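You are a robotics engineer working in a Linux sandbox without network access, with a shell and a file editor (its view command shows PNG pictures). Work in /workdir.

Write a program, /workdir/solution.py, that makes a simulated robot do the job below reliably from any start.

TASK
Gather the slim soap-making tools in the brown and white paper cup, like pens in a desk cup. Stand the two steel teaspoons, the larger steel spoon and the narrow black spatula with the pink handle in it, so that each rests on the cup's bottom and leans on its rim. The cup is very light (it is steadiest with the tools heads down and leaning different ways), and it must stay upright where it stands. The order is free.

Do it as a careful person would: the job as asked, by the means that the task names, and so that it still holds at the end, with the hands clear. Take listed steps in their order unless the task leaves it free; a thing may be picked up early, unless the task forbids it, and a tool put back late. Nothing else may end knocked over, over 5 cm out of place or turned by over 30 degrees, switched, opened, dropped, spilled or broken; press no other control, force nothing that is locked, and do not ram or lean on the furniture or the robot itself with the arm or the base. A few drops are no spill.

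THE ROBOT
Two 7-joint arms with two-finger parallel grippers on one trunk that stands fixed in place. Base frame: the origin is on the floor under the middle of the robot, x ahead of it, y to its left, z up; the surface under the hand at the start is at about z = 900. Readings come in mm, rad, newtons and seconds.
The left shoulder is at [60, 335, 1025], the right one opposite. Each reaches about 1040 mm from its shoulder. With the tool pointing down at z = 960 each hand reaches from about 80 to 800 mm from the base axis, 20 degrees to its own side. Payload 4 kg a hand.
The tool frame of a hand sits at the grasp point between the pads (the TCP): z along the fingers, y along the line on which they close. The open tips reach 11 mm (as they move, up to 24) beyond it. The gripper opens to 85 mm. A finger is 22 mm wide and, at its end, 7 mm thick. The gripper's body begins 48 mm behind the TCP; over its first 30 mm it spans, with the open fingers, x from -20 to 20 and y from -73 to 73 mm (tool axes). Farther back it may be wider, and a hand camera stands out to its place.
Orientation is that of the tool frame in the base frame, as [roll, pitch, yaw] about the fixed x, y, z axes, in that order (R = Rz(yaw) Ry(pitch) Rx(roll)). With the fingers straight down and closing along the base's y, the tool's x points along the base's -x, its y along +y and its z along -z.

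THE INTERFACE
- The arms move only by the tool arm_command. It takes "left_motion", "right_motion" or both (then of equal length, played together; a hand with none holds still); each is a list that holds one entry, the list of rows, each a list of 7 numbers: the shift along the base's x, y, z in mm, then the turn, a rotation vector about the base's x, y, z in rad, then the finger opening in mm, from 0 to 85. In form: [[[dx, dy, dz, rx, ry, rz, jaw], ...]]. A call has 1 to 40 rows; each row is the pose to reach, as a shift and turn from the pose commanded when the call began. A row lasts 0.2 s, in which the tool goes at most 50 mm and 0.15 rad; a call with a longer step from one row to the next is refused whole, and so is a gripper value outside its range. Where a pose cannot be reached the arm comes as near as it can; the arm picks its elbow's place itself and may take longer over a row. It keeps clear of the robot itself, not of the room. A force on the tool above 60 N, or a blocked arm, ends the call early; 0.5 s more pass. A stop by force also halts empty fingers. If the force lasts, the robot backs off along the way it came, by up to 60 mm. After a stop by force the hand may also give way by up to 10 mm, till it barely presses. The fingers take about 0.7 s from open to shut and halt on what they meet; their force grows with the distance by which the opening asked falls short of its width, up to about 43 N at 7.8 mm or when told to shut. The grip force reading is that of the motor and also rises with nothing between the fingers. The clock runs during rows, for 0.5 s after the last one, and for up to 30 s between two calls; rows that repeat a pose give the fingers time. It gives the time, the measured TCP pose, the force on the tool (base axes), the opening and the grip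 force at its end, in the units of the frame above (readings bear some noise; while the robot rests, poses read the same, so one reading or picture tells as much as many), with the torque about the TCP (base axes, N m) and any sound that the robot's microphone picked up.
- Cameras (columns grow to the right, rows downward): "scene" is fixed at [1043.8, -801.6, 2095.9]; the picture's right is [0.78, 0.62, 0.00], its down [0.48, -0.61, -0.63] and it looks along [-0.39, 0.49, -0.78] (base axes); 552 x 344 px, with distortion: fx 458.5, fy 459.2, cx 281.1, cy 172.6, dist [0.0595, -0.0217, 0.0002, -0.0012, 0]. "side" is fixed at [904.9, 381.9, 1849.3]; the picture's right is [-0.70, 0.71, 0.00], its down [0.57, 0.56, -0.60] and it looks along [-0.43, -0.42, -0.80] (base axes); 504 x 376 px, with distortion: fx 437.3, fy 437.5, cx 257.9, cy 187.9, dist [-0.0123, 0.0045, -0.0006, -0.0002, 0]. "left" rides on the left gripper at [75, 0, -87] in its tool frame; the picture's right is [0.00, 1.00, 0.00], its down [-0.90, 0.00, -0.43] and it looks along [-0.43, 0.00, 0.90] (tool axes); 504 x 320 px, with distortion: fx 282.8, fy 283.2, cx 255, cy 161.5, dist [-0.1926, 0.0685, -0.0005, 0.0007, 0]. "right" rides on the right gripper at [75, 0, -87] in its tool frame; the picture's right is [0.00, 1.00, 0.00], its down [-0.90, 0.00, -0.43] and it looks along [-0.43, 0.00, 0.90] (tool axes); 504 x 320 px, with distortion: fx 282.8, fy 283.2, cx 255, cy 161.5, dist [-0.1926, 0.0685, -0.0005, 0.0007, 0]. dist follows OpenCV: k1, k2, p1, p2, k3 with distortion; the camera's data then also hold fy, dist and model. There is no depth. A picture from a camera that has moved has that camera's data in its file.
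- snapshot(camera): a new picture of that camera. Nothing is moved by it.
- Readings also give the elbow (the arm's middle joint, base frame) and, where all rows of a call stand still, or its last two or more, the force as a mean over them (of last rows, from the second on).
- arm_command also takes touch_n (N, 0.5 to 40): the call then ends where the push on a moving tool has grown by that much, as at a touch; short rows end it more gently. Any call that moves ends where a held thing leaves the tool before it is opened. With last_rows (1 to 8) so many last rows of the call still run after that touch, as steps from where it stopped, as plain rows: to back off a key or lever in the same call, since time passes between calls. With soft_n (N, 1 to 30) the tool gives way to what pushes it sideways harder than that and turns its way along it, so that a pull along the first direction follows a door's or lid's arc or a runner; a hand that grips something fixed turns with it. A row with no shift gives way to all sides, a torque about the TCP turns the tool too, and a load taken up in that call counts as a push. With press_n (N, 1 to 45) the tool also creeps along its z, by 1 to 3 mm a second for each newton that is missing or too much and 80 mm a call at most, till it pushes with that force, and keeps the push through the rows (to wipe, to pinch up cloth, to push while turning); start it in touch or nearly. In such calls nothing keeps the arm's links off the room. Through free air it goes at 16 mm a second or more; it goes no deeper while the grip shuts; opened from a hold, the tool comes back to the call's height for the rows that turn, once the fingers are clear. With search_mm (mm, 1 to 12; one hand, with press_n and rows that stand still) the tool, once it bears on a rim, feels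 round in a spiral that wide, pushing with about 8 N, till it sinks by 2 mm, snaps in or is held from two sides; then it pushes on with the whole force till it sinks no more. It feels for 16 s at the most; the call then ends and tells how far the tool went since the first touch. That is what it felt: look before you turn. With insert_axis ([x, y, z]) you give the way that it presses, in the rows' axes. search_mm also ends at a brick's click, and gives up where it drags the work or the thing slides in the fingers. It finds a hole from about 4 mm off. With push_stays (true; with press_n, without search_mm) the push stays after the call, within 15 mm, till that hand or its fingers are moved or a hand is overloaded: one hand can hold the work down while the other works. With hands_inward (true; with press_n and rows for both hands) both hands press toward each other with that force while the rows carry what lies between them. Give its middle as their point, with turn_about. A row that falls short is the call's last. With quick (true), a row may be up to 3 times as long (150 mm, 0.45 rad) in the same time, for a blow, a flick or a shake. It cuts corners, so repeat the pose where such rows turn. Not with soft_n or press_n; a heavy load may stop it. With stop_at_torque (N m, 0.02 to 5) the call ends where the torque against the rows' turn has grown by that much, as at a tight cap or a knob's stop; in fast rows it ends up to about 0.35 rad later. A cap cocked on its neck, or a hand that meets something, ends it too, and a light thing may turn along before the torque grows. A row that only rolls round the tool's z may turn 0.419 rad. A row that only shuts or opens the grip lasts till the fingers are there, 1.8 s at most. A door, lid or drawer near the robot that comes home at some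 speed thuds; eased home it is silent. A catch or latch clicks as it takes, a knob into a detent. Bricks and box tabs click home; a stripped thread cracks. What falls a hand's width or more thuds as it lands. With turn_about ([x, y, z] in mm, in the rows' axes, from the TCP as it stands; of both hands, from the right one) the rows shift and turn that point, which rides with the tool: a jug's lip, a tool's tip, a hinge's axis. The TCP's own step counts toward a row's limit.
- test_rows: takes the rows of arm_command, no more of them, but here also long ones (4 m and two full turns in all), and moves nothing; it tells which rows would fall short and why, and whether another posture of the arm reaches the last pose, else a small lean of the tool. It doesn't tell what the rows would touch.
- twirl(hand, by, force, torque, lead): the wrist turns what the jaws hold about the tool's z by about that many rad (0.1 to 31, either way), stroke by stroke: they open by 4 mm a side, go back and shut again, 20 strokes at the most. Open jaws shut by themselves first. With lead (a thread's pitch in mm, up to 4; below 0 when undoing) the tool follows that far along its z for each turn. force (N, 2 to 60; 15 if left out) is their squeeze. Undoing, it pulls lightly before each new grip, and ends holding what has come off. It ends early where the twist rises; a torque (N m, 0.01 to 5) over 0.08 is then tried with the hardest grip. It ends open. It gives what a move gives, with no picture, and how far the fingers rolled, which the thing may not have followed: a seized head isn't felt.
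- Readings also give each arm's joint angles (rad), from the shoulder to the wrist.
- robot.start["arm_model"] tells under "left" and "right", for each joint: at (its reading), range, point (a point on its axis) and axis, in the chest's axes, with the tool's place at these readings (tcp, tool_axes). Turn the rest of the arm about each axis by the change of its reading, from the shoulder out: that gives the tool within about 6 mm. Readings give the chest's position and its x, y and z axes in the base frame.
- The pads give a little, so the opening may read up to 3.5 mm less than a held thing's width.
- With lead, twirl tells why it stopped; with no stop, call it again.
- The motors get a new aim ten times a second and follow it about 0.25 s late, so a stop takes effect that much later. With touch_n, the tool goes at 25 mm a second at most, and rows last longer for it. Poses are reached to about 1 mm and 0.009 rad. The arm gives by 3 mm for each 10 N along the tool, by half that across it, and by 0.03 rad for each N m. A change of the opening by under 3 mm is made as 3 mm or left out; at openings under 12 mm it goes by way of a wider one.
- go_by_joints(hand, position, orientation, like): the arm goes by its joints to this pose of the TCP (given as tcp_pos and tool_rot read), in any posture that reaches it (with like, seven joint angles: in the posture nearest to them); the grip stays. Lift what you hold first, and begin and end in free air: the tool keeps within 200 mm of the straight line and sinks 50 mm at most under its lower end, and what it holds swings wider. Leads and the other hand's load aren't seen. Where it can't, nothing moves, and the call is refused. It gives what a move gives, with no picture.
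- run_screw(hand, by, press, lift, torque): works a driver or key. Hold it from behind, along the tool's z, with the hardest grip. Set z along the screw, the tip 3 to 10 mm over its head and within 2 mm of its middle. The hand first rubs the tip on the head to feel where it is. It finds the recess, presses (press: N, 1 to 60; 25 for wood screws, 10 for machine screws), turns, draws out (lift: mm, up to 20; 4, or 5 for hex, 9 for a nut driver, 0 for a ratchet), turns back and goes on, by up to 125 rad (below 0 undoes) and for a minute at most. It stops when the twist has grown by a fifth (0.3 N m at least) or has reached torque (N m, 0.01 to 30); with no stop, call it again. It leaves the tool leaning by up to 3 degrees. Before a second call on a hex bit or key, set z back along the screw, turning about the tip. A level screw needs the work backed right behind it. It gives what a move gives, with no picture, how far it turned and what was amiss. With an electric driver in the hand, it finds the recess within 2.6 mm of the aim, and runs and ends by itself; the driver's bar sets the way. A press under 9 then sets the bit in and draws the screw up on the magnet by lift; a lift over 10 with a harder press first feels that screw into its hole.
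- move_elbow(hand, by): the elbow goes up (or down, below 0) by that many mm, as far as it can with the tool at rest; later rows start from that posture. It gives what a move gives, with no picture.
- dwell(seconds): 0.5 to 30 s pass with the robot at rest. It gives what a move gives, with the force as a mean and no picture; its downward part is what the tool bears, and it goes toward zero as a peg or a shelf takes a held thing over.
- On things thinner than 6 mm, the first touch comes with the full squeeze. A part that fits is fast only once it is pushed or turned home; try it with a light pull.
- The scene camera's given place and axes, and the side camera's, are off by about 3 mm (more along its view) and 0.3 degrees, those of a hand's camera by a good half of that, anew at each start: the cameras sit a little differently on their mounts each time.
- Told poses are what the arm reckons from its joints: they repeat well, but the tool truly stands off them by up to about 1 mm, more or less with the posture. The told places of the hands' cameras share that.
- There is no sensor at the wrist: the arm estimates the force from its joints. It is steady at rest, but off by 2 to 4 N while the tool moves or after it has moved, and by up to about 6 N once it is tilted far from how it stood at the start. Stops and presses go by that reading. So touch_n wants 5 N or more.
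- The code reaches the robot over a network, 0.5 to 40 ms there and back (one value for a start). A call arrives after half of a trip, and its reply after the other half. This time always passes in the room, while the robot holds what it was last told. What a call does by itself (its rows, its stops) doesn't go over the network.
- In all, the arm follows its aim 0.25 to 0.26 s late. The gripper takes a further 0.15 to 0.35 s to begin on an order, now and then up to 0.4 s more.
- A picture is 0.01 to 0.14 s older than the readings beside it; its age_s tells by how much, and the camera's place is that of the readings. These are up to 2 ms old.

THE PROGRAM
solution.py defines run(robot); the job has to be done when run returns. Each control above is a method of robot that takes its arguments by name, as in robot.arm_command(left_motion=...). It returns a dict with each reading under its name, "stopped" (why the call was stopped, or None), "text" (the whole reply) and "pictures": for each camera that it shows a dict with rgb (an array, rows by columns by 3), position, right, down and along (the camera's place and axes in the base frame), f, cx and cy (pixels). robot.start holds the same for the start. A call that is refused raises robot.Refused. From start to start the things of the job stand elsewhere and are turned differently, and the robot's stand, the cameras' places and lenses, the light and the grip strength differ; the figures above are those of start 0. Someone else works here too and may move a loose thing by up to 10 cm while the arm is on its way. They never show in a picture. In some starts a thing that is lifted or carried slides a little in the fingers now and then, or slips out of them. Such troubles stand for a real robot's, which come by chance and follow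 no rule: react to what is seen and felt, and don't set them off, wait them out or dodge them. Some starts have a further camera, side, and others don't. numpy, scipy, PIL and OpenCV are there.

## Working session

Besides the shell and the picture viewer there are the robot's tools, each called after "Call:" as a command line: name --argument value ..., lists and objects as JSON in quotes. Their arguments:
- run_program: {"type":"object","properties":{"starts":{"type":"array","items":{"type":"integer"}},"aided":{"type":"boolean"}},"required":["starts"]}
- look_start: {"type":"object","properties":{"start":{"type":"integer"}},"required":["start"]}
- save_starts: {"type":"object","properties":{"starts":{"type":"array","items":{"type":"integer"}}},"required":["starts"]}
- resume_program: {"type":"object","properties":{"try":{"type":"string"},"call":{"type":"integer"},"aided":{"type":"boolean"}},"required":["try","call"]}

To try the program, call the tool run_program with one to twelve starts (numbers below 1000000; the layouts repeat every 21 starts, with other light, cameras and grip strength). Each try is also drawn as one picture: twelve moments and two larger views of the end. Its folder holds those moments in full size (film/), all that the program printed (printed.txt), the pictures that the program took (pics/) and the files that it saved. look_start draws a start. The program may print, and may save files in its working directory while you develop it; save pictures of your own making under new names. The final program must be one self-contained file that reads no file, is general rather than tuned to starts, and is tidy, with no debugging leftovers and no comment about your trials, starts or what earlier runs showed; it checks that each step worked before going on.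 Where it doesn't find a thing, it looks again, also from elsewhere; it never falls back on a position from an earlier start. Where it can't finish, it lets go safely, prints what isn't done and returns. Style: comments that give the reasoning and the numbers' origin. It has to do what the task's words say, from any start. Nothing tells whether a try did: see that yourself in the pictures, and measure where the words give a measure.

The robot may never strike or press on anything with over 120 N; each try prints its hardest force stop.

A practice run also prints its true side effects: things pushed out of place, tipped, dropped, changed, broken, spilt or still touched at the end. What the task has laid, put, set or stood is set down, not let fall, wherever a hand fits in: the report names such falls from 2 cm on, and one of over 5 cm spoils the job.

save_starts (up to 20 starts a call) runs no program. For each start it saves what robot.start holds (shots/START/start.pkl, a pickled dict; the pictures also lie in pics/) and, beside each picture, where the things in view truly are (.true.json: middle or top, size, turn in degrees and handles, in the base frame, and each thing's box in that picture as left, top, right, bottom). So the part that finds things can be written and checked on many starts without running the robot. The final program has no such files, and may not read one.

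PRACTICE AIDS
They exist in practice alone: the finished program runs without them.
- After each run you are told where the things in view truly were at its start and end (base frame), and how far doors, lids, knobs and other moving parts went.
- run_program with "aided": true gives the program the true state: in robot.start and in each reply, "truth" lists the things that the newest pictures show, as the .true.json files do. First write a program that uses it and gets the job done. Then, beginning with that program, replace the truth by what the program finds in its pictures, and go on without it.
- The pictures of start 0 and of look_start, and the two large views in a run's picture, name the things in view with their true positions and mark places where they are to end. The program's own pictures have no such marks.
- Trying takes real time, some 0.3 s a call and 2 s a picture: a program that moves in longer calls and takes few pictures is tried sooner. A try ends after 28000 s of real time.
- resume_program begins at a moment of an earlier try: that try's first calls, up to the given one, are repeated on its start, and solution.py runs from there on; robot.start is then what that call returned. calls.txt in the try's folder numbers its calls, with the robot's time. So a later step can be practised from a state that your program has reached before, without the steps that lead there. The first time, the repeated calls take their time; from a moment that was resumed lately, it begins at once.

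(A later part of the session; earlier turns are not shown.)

View /workdir/dev/m.png

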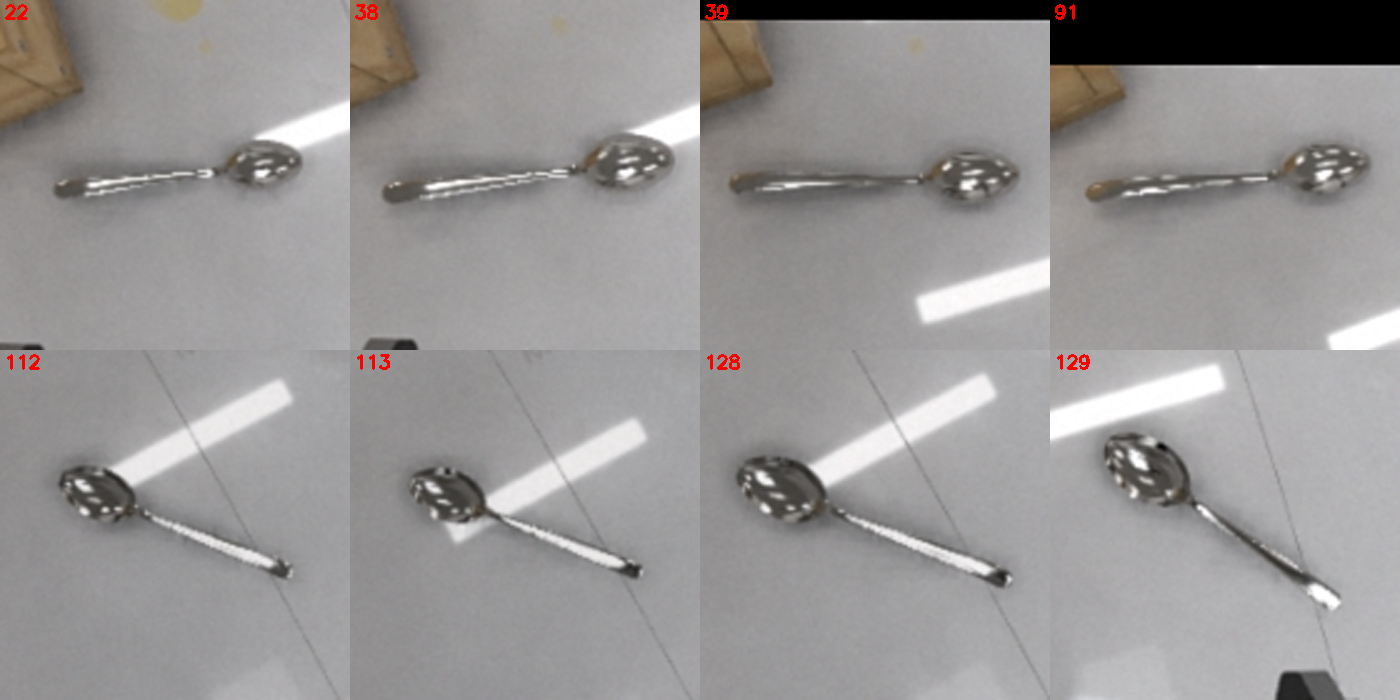

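```bash
cd /workdir/dev; wc -l *.py | tail -40; cat build.sh; cat a_shapes.py b_vision.py
```

```text
    18 t12.py
    38 t13.py
    20 t14.py
    20 t15.py
    19 t16.py
    14 t17.py
    17 t18.py
    15 t19.py
    17 t2.py
    28 t20.py
    15 t21.py
    29 t22.py
     8 t23.py
    12 t24.py
    10 t25.py
    16 t26.py
    25 t27.py
    14 t28.py
    36 t3.py
    26 t30.py
    40 t31.py
    16 t32.py
    11 t33.py
    13 t34.py
    10 t35.py
    20 t36.py
    22 t37.py
    18 t38.py
    11 t39.py
    35 t4.py
    13 t5.py
     8 t6.py
    16 t7.py
     8 t8.py
    22 t9.py
    19 tol.py
    53 v0.py
    11 x_flip.py
    84 z_dev.py
  5695 total
cd /workdir/dev; cat a_shapes.py b_vision.py c_arm.py d_plan.py e_job.py > core.py; cat core.py z_dev.py > ../solution.py
import cv2
import numpy as np
from scipy import ndimage
from scipy.spatial import cKDTree
from scipy.spatial.transform import Rotation as Rot

TABLE = 900.0
UP = np.array([0.0, 0.0, 1.0])
CAMERA_PLACE = np.array([75.0, 0.0, -87.0])
CAMERA_AXES = np.array([[0, 1, 0], [-0.902, 0, -0.431], [-0.431, 0, 0.902]])
PAD_CLEAR = 0.5
PICK_JAW = 26
TOUCH_BACK = 0.7
MEET_JAW = 66
REGRASP_COST = 3.0
FIRST_PLAY = (2.5, 1.0, 0.7, 6, 1.5, 1.5)
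CURVED_PLAY = (2.5, 2.5, 1.2, 1, 1.5, 4)
FLAT_PLAY = (4.0, 2.5, 0.5, 0.5, 0.5, 4)


def unit(v):
    return v / np.linalg.norm(v, axis=-1, keepdims=True)


def heading(azimuth):
    """Level unit vector(s) for an azimuth in degrees."""
    a = np.radians(azimuth)
    return np.stack([np.cos(a), np.sin(a), 0 * a], -1)


def bearing(v):
    return np.degrees(np.arctan2(v[..., 1], v[..., 0]))


def wrap(degrees):
    return (degrees + 180) % 360 - 180


def pose(p, R=np.eye(3)):
    """4 x 4 pose(s) from position(s) and rotation matrix or matrices."""
    p = np.asarray(p, float)
    T = np.zeros(np.broadcast_shapes(p.shape[:-1], R.shape[:-2]) + (4, 4))
    T[..., :3, :3], T[..., :3, 3], T[..., 3, 3] = R, p, 1
    return T


def turn(axis, degrees):
    return Rot.from_rotvec(np.radians(degrees)[..., None] * np.eye(3)['xyz'.index(axis)]).as_matrix()


def flat(spot):
    """Pose(s) of a thing that lies on the table at (x, y, azimuth)."""
    spot = np.asarray(spot, float)
    return pose(spot * [1, 1, 0] + TABLE * UP, turn('z', spot[..., 2]))


def apply(T, points):
    return points @ np.swapaxes(T[..., :3, :3], -1, -2) + T[..., None, :3, 3]


def moved(T, shift):
    return pose(T[..., :3, 3] + shift, T[..., :3, :3])


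def backed(hand, mm):
    """A hand's pose drawn back along its fingers."""
    return hand @ pose(-mm * UP)


def rod_distance(points, a, b, radius):
    share = ((points - a) @ (b - a) / ((b - a) @ (b - a))).clip(0, 1)
    return np.linalg.norm(points - a - share[..., None] * (b - a), axis=-1) - radius


def box(x, y, z, step=14):
    """Points on the faces of a box with the given spans."""
    grid = np.stack(np.meshgrid(*[np.linspace(a, b, int((b - a) / step) + 2) for a, b in (x, y, z)], indexing='ij'), -1)
    face = np.ones(grid.shape[:3], bool)
    face[1:-1, 1:-1, 1:-1] = False
    return grid[face]


class Shape:
    """A tool as it lies: x toward its head, z up, origin on the table under its middle."""

    def __init__(self, name, profile, neck, balance, width, thick, hold, over, scale=1.0, hook=0.0, squeezed=1.0):
        self.name, self.width, self.thick, self.over, self.squeezed = name, width, thick, over, squeezed
        self.x, self.half, self.top = np.array(profile, float).T * scale
        self.neck, self.balance = neck * scale, balance * scale
        self.end, self.tip = self.x[0], self.x[-1]
        self.hold = pose([self.end + hold[0], 0, hold[1]], turn('y', np.array(hold[2])))
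        self.rests = [np.eye(4)]
        if profile is SPOON_PROFILE:
            self.rests.append(pose(14.4 * scale * UP, turn('y', np.array(3.5)) @ turn('x', np.array(180.0))))
        self.head = (self.neck + self.tip) / 2
        side = np.c_[self.x, self.half, self.top]
        ring = np.vstack([side - np.c_[hook + 0 * self.x, 0 * side[:, 1:]], side[::-1] * [1, -1, 1]])
        length = np.r_[0, np.cumsum(np.linalg.norm(np.diff(ring, axis=0), axis=1))]
        along = lambda s: np.stack([np.interp(s, length, c) for c in ring.T], -1)
        s = np.linspace(1, length[-1] - 1, 140)
        self.outline = along(s)
        self.outward = unit(np.cross(UP, along(s + 1) - along(s - 1)))
        self.weight = 1 + 3 * np.abs(self.outward[:, 0])

    def across(self, x, share, beyond=0.0):
        """Points at stations x, at a share of the half width and so many mm beyond that."""
        y = np.interp(x, self.x, self.half) * share + beyond
        return np.c_[x, y, np.interp(x, self.x, self.top)]

    def rods(self, T):
        """Handle and head at a pose, each as (end, end, radius)."""
        head = self.half.max()
        a, b, c, d = apply(T, self.across(np.array([self.end + 4, self.neck, self.neck + head, self.tip - head]), 0))
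        return [(a, b, self.half[2] + 2), (c, d, head)]


SPOON_PROFILE = [(-69.5, 0, 2), (-68.5, 3, 2), (-65, 4.2, 2), (-52, 4.1, 1.5), (-42, 3.8, 3), (-30, 3.2, 5.5),
                 (-15, 2.6, 8.7), (0, 2, 11.5), (15, 1.9, 13.5), (23, 2.1, 13), (25.5, 3.2, 12), (28, 6.8, 11),
                 (32, 10.7, 11), (38, 13.45, 11), (45, 14.4, 11), (52, 13.6, 11), (60, 11, 11),
                 (66, 7, 10.5), (69.5, 3, 10.5), (70.3, 0, 10.5)]
SPATULA_PROFILE = [(-117.5, 0, 5), (-116, 4.8, 5), (-111, 8.2, 5), (47.5, 5.5, 5), (51, 14, 3), (53.5, 16.8, 4),
                   (110, 16.8, 4), (115.5, 15, 4), (117.5, 10.5, 4), (117.6, 0, 4)]
TEASPOON = Shape('teaspoon', SPOON_PROFILE, 25, 5, 6.2, 3.5, (11, 1.4, 0.2), 8)
SPOON = Shape('larger spoon', SPOON_PROFILE, 25, 5, 6.6, 3.7, (22, 1.6, -3.3), 12, 1.35)
SPATULA = Shape('spatula', SPATULA_PROFILE, 47.5, 20, 12.5, 8, (32, 4, 0), 14, hook=(0, 0, 0, -0.5, 8.5, 8.5, 0, 0, 0, 0), squeezed=0.915)

CUP_HEIGHT, CUP_FLOOR = 112.0, 5.0
CUP_BANDS = ((23, 41), (70, 88))


def cup_wall(azimuth, height):
    """Points on the cup's outside, from its foot's middle."""
    height = np.asarray(height, float)[..., None]
    return heading(azimuth) * (30.7 + 12.5 * height / CUP_HEIGHT) + height * UP


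def finger_boxes(opening):
    """One finger and its linkage as boxes in the tool frame."""
    g = opening / 2
    tip = 24 - 13 * (opening / 85) ** 2
    parts = [((-11, 11), (g, g + 7), (tip - 38, tip)), ((-11, 11), (g + 7, g + 14), (tip - 38, tip - 7)),
             ((-19, 19), (g * 0.6, g + 20), (-50, tip - 37))]
    for t in np.linspace(0, 1, 5):
        y, z = (1 - t) * (g + 30) + t * (62 + g / 4), (1 - t) * (tip - 44) - t * 62
        parts.append(((-14, 14), (y - 18, y), (z - 12, z)))
    return parts


def hand_points(opening, step=40):
    """Points on the gripper, its camera and the wrist, in the tool frame."""
    finger = np.vstack([box(*part, step) for part in finger_boxes(opening)])
    wrist = [heading(np.arange(0, 360, 36.0)) * 44 + z * UP for z in range(-95, -340, -35)]
    return np.vstack([finger, finger * [1, -1, 1], box((-19, 19), (-42, 42), (-92, -48), 45), *wrist,
                      box((64, 100), (-20, 20), (-118, -82), 25), box((44, 80), (-20, 20), (-170, -130), 45),
                      box((-55, -28), (-18, 18), (-120, -78), 45)])


def climb(score, x, spread, rounds=12, n=120):
    """Maximise score(rows of parameters) by sampling round the best so far."""
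    rng = np.random.default_rng(0)
    x, root = np.array(x, float), np.diag(np.array(spread, float))
    for _ in range(rounds):
        tries = x + rng.normal(size=(n, len(x))) @ root.T
        best = tries[np.argsort(-score(tries))[:n // 8]] - x
        root = np.linalg.cholesky(0.8 * best.T @ best / len(best) + 0.2 * root @ root.T)
        x = x + best.mean(0)
    return x, float(score(x[None])[0])


def seen_mean(values, least=0.5):
    """Mean of the values in view (not NaN); it fades where under that share is in view."""
    return np.nansum(values, -1) / np.maximum(np.isfinite(values).sum(-1), least * values.shape[-1])


class View:
    """One picture with its camera. What the hand's own fingers hide reads as NaN."""

    def __init__(self, picture, hand=None, mount=CAMERA_PLACE, fingers=()):
        self.lens = picture
        self.pos = np.array(picture['position']) if hand is None else hand[:3, 3] + hand[:3, :3] @ mount
        self.axes = np.array([picture['right'], picture['down'], picture['along']])
        rgb = cv2.GaussianBlur(picture['rgb'].astype(np.float32), (0, 0), 0.6) + 8
        hidden = np.zeros(rgb.shape[:2], np.uint8)
        for place, opening in fingers:
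            for part in finger_boxes(opening):
                for side in (1, -1):
                    points = apply(place, box(*part) * [1, side, 1])
                    points = points[unit(points - self.pos) @ self.axes[2] > 0.3]
                    if len(points):
                        cv2.fillConvexPoly(hidden, cv2.convexHull(self.project(points).round().astype(np.int32)), 1)
        hidden = cv2.dilate(hidden, np.ones((3, 3))) > 0
        rgb /= np.median(rgb[~hidden], axis=0)
        rgb[hidden] = np.nan
        r, g, b = np.log(rgb).transpose(2, 0, 1)
        self.bright = np.log(rgb.mean(2))
        self.green = np.exp(g)
        self.darkest = np.where(hidden, np.nan, cv2.erode(np.nan_to_num(self.bright), np.ones((3, 3)))).astype(np.float32)
        self.brown = np.clip(np.minimum(r - b, 2 * (g - b)), 0, 0.8) * np.clip((r - g) / 0.15, 0, 1)
        self.pink = np.clip(np.minimum(r - g, 2 * (b - g) + 0.2), 0, 0.5)
        self.colour = np.maximum(np.abs(r - g), np.abs(r - b))

    def project(self, points):
        d = (points - self.pos) @ self.axes.T
        z = np.maximum(d[..., 2], 1e-3)
        x, y = d[..., 0] / z, d[..., 1] / z
        k1, k2, p1, p2, k3 = self.lens['dist']
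        r2 = np.minimum(x * x + y * y, 1.8)
        k = 1 + r2 * (k1 + r2 * (k2 + r2 * k3))
        u = self.lens['f'] * (x * k + 2 * p1 * x * y + p2 * (r2 + 2 * x * x)) + self.lens['cx']
        v = self.lens['fy'] * (y * k + 2 * p2 * x * y + p1 * (r2 + 2 * y * y)) + self.lens['cy']
        return np.stack([u, v], -1).clip(-999, 9999).astype(np.float32)

    @staticmethod
    def pixels(image, uv):
        rows = uv.reshape(len(uv), -1, 2)
        return cv2.remap(image, rows, None, cv2.INTER_LINEAR, borderValue=np.nan).reshape(uv.shape[:-1])

    def at(self, image, points):
        return self.pixels(image, self.project(points))

    def profile(self, image, points, outward, offsets):
        """The image so many pixels outward of each point."""
        uv = self.project(points)
        way = self.project(points + outward) - uv
        way /= np.linalg.norm(way, axis=-1, keepdims=True).clip(1e-6)
        return [self.pixels(image, uv + np.float32(k) * way) for k in offsets]


def fit_mount(picture, hand, opening):
    g = opening / 2 - 0.3
    edges = [((10, g + 1.5, 9.2), (10, g + 6, 9.2), (0, 0, 1), 8), ((8, g, 9.2), (-7, g, 9.2), (0, -1, 0), 8),
             ((-10, g, 5), (-10, g, -24), (0, -1, 0), 10), ((10, g + 7, 8), (10, g + 7, 2), (0, 1, 0), 4),
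             ((-10, g + 1, -26.5), (-10, g + 3, -26.5), (0, 0, -1), 4)]
    points = np.vstack([np.linspace(a, b, n) * [1, s, 1] for a, b, _, n in edges for s in (1, -1)])
    outward = np.vstack([np.tile(o, (n, 1)) * [1, s, 1] for _, _, o, n in edges for s in (1, -1)]) @ hand[:3, :3].T
    view, error = View(picture, hand), np.zeros(3)

    def score(shifts):
        inner, outer = view.profile(view.bright, apply(hand, points - shifts[:, None]), outward, (-width, width))
        return seen_mean(np.tanh((outer - inner) / 0.7))

    for width, spread in ((4, 2.5), (1, 0.7)):
        error, _ = climb(score, error, [spread] * 3)
    return CAMERA_PLACE + error


def body_parts(view, shape, poses):
    """For handle and head: how much darker than the table on both sides they are, station by station."""
    at = lambda image, points: view.at(image, apply(poses, points))
    parts = []
    for x, shares, gap in ((np.linspace(shape.end + 4, shape.neck - 12, 14), (-0.5, 0.5), 7),
                           (np.linspace(shape.neck + 7, shape.tip - 5, 7), (-0.8, -0.4, 0.4, 0.8), 9)):
        inside = np.tanh(np.array([at(view.darkest, shape.across(x, s)) for s in shares]) / -0.5).mean(0)
        outside = np.minimum(*[at(view.bright, shape.across(x, s, s * gap)) for s in (1, -1)])
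        parts.append(inside + (outside + 0.15).clip(-1, 0))
    return parts


def body_score(view, shape, poses):
    """How well a whole dark body of this shape, with bare table round it, shows at each pose."""
    at = lambda image, points: view.at(image, apply(poses, points))
    handle, head = [seen_mean(part, 0.8).clip(1e-3) for part in body_parts(view, shape, poses)]
    ends = at(view.bright, shape.across(np.array([shape.end - 7, shape.tip + 8, shape.end - 14, shape.tip + 15]), 0))
    pink = seen_mean(at(view.pink, shape.across(np.linspace(shape.end + 8, shape.neck - 5, 12), 0)))
    return np.sqrt(handle * head) + np.nan_to_num((ends + 0.3).clip(-1, 0), nan=-0.3).mean(-1) \
        + (0.6 * pink - 0.2 if shape is SPATULA else -2 * pink)


def edges(view, shape, poses, width):
    """For each point of the outline, how well it lies on an edge that has calm background outside it."""
    points, outward = apply(poses, shape.outline), shape.outward @ np.swapaxes(poses[:, :3, :3], 1, 2)
    if shape is SPATULA:
        inner, outer = view.profile(view.green, points, outward, (-width, width))
        return np.tanh(4 * (outer - inner))
    deep, inner, outer, far = view.profile(view.bright, points, outward, (-width - 1.5, -width, width, width + 2))
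    step = np.tanh((outer - inner) / 0.3)
    return 0.9 * np.maximum(np.abs(step), 0.7 * np.tanh(np.abs(outer - deep) / 0.3)) + 0.1 * step \
        - 0.2 * width * np.tanh(np.abs(far - outer) / 0.3)


def edge_score(view, shape, poses, width):
    return np.nan_to_num(edges(view, shape, poses, width), nan=0.2) @ shape.weight / shape.weight.sum()


def fit_tool(view, shape, rest, spot, spread=5.0):
    """The tool's (x, y, azimuth) near a guess, also where only part of it shows, and how sure that is."""
    guess, along = spot, heading(spot[2])
    score = lambda spots, width: edge_score(view, shape, flat(spots) @ rest, width) - 0.001 * ((spots - guess) @ along) ** 2
    tries = spot + np.random.default_rng(0).normal(size=(int(60 * spread ** 2), 3)) * [spread, spread, 0.7 * spread]
    fits = []
    for spot in tries[np.argsort(-score(tries, 2))[:int(spread)]]:
        spot, _ = climb(lambda spots: score(spots, 1.5), spot, [2, 2, 1], 6, 96)
        fits.append(climb(lambda spots: score(spots, 1), spot, [0.7, 0.7, 0.4], 6, 64))
    spot = max(fits, key=lambda fit: fit[1])[0]
    return spot, float(seen_mean(edges(view, shape, flat([spot]) @ rest, 1.5), 0.3)[0])


def fit_rest(views, shape, spot):
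    """Whether a spoon lies face up or down, by the parallax between views: its (rest, spot)."""
    fits = []
    for rest in shape.rests:
        place = fit_tool(views[-1], shape, rest, spot)[0]
        for width in (2.5, 1.5):
            place, fit = climb(lambda spots: sum(edge_score(view, shape, flat(spots) @ rest, width) for view in views),
                               place, [width, width, width / 2], 6, 96)
        fits.append((fit, rest, place))
    return max(fits, key=lambda fit: fit[0])[1:]


def fit_held(view, shape, hand, grasp, play):
    """The grasp as a view shows it. Play is how far the tool tends to shift along and turn about its axes, at the pads."""
    pivot = pose(apply(grasp, np.array([[0, 0, 14]]))[0])
    play = np.array(play, float)

    def grasps(x):
        x = x * play
        return pivot @ pose(x[:, :3], Rot.from_rotvec(x[:, 3:], degrees=True).as_matrix()) @ np.linalg.inv(pivot) @ grasp

    def score(x):
        poses = hand @ np.linalg.inv(grasps(x)) @ np.diag([1, shape.squeezed, 1, 1])
        return edge_score(view, shape, poses, width) - 0.01 * (x ** 2).sum(1)

    x = np.zeros(6)
    for width, share in ((3, 1.2), (1.8, 0.5), (1, 0.25)):
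        x, _ = climb(score, x, [share] * 6, 10, 160)
    return grasps(x[None])[0]


def table_grid(step):
    x, y = np.meshgrid(np.arange(150, 1250, step), np.arange(-850, 850, step), indexing='ij')
    return np.stack([x, y, 0 * x + TABLE], -1).astype(float)


def find_tools(view):
    """What may be tools in one view, as (sureness, shape, spot): a dark head first, then a handle in any direction."""
    grid = table_grid(3)
    dark = np.nan_to_num(-view.at(view.darkest, grid + 8 * UP)).clip(0, 0.8)
    blob = ndimage.gaussian_filter(dark, 3) - ndimage.gaussian_filter(dark, 11)
    peaks = (blob == ndimage.maximum_filter(blob, 9)) & (blob > 0.12)
    azimuth = np.arange(0, 360, 3.0)
    found = []
    for head in grid[peaks][np.argsort(-blob[peaks])[:40]]:
        for shape in (TEASPOON, SPOON, SPATULA):
            spots = np.vstack([(head - heading(azimuth) * (shape.head + slide)) * [1, 1, 0] + azimuth[:, None] * UP
                               for slide in ((-18, -6, 6, 18) if shape is SPATULA else (-5, 5))])
            scores = body_score(view, shape, flat(spots))
            if scores.max() > 0.25:
                spot, _ = climb(lambda s: body_score(view, shape, flat(s)), spots[scores.argmax()], [4, 4, 3], 5)
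                spot, quality = fit_tool(view, shape, shape.rests[0], spot, 1.5)
                found.append((float(body_score(view, shape, flat([spot]))[0]) + quality, shape, spot))
    return found


def cup_score(view, places):
    """How well the brown and white bands of a cup that stands at each (x, y) show."""
    foot = np.c_[places[:, :2], np.full(len(places), TABLE)]
    azimuth = bearing(view.pos - foot)[:, None] + np.linspace(-50, 50, 7)
    at = lambda height: view.at(view.brown, foot[:, None] + cup_wall(azimuth, height))
    brown = np.minimum(at(32), at(79))
    white = np.maximum(at(55.5), at(101))
    return seen_mean(brown.clip(0, 0.5) - white, 0.8) / 0.5


def find_cup(view):
    """The likeliest place of the cup in one view, as (sureness, (x, y))."""
    grid = table_grid(5).reshape(-1, 3)
    near = view.at(view.brown, (grid + cup_wall(bearing(view.pos - grid), 79))[:, None].reshape(220, -1, 3)).ravel() > 0.2
    if not near.any():
        return 0.0, grid[0, :2]
    places = grid[near][:30000, :2]
    place, sureness = climb(lambda p: cup_score(view, p), places[cup_score(view, places).argmax()], [3, 3], 5, 64)
    return sureness, place


def fit_cup(view, place):
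    """The cup's (x, y) near a guess, from the edges of its bands and the bright line of its rim."""
    around = heading(np.arange(0, 360, 9.0))

    def score(places):
        foot = np.c_[places, np.full(len(places), TABLE)][:, None]
        facing = bearing(view.pos - foot)
        steps = []
        for band in CUP_BANDS:
            for height, way in zip(band, (-1, 1)):
                points = foot + cup_wall(facing + np.linspace(-55, 55, 15), height)
                inner, outer = view.profile(view.brown, points, way * UP, (-width, width))
                steps.append(inner - outer)
        inner, rim, outer = view.profile(view.bright, foot + 43 * around + 111.3 * UP, around, (-2, 0, 2))
        return seen_mean(np.hstack(steps), 0.8) + 0.3 * seen_mean(np.tanh((2 * rim - inner - outer) / 0.2))

    place, _ = climb(lambda p: cup_score(view, p), place, [6, 6], 6, 64)
    for width in (2, 1):
        place, _ = climb(score, place, [width, width], 6, 64)
    return place, float(cup_score(view, place[None])[0])


def new_handle(before, after, cup, tool):
    """How much two like views differ where the tool's handle should now lean on the rim, give or take 40 degrees."""
    shape, axis = tool.shape, np.r_[cup, 0]
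    handle = apply(tool.stands, shape.across(np.linspace(shape.tip - 135, shape.tip - 100, 10), 0))
    points = apply(pose(axis, turn('z', np.arange(-40, 41, 2.0))), handle - axis)
    return float(seen_mean(np.abs(after.at(after.bright, points) - before.at(before.bright, points)).clip(0, 0.3)).max())


def shade(view):
    """How much darker each pixel is than a smooth fit of the bare table's brightness."""
    y, x = np.meshgrid(*[np.linspace(-1, 1, n) for n in view.bright.shape], indexing='ij')
    terms = np.stack([x ** i * y ** j for i in range(3) for j in range(3 - i)], -1)
    grey = view.colour[::6, ::6] < 0.12
    a, b = terms[::6, ::6][grey], view.bright[::6, ::6][grey]
    fit = np.r_[np.percentile(b, 60), np.zeros(5)]
    for scale in (0.3, 0.2, 0.15, 0.1, 0.1, 0.08, 0.08):
        weight = np.exp(-((b - a @ fit) / scale) ** 2 / 2)
        fit = np.linalg.lstsq(a * weight[:, None], b * weight, rcond=None)[0]
    return (terms @ fit - view.bright).astype(np.float32)
```

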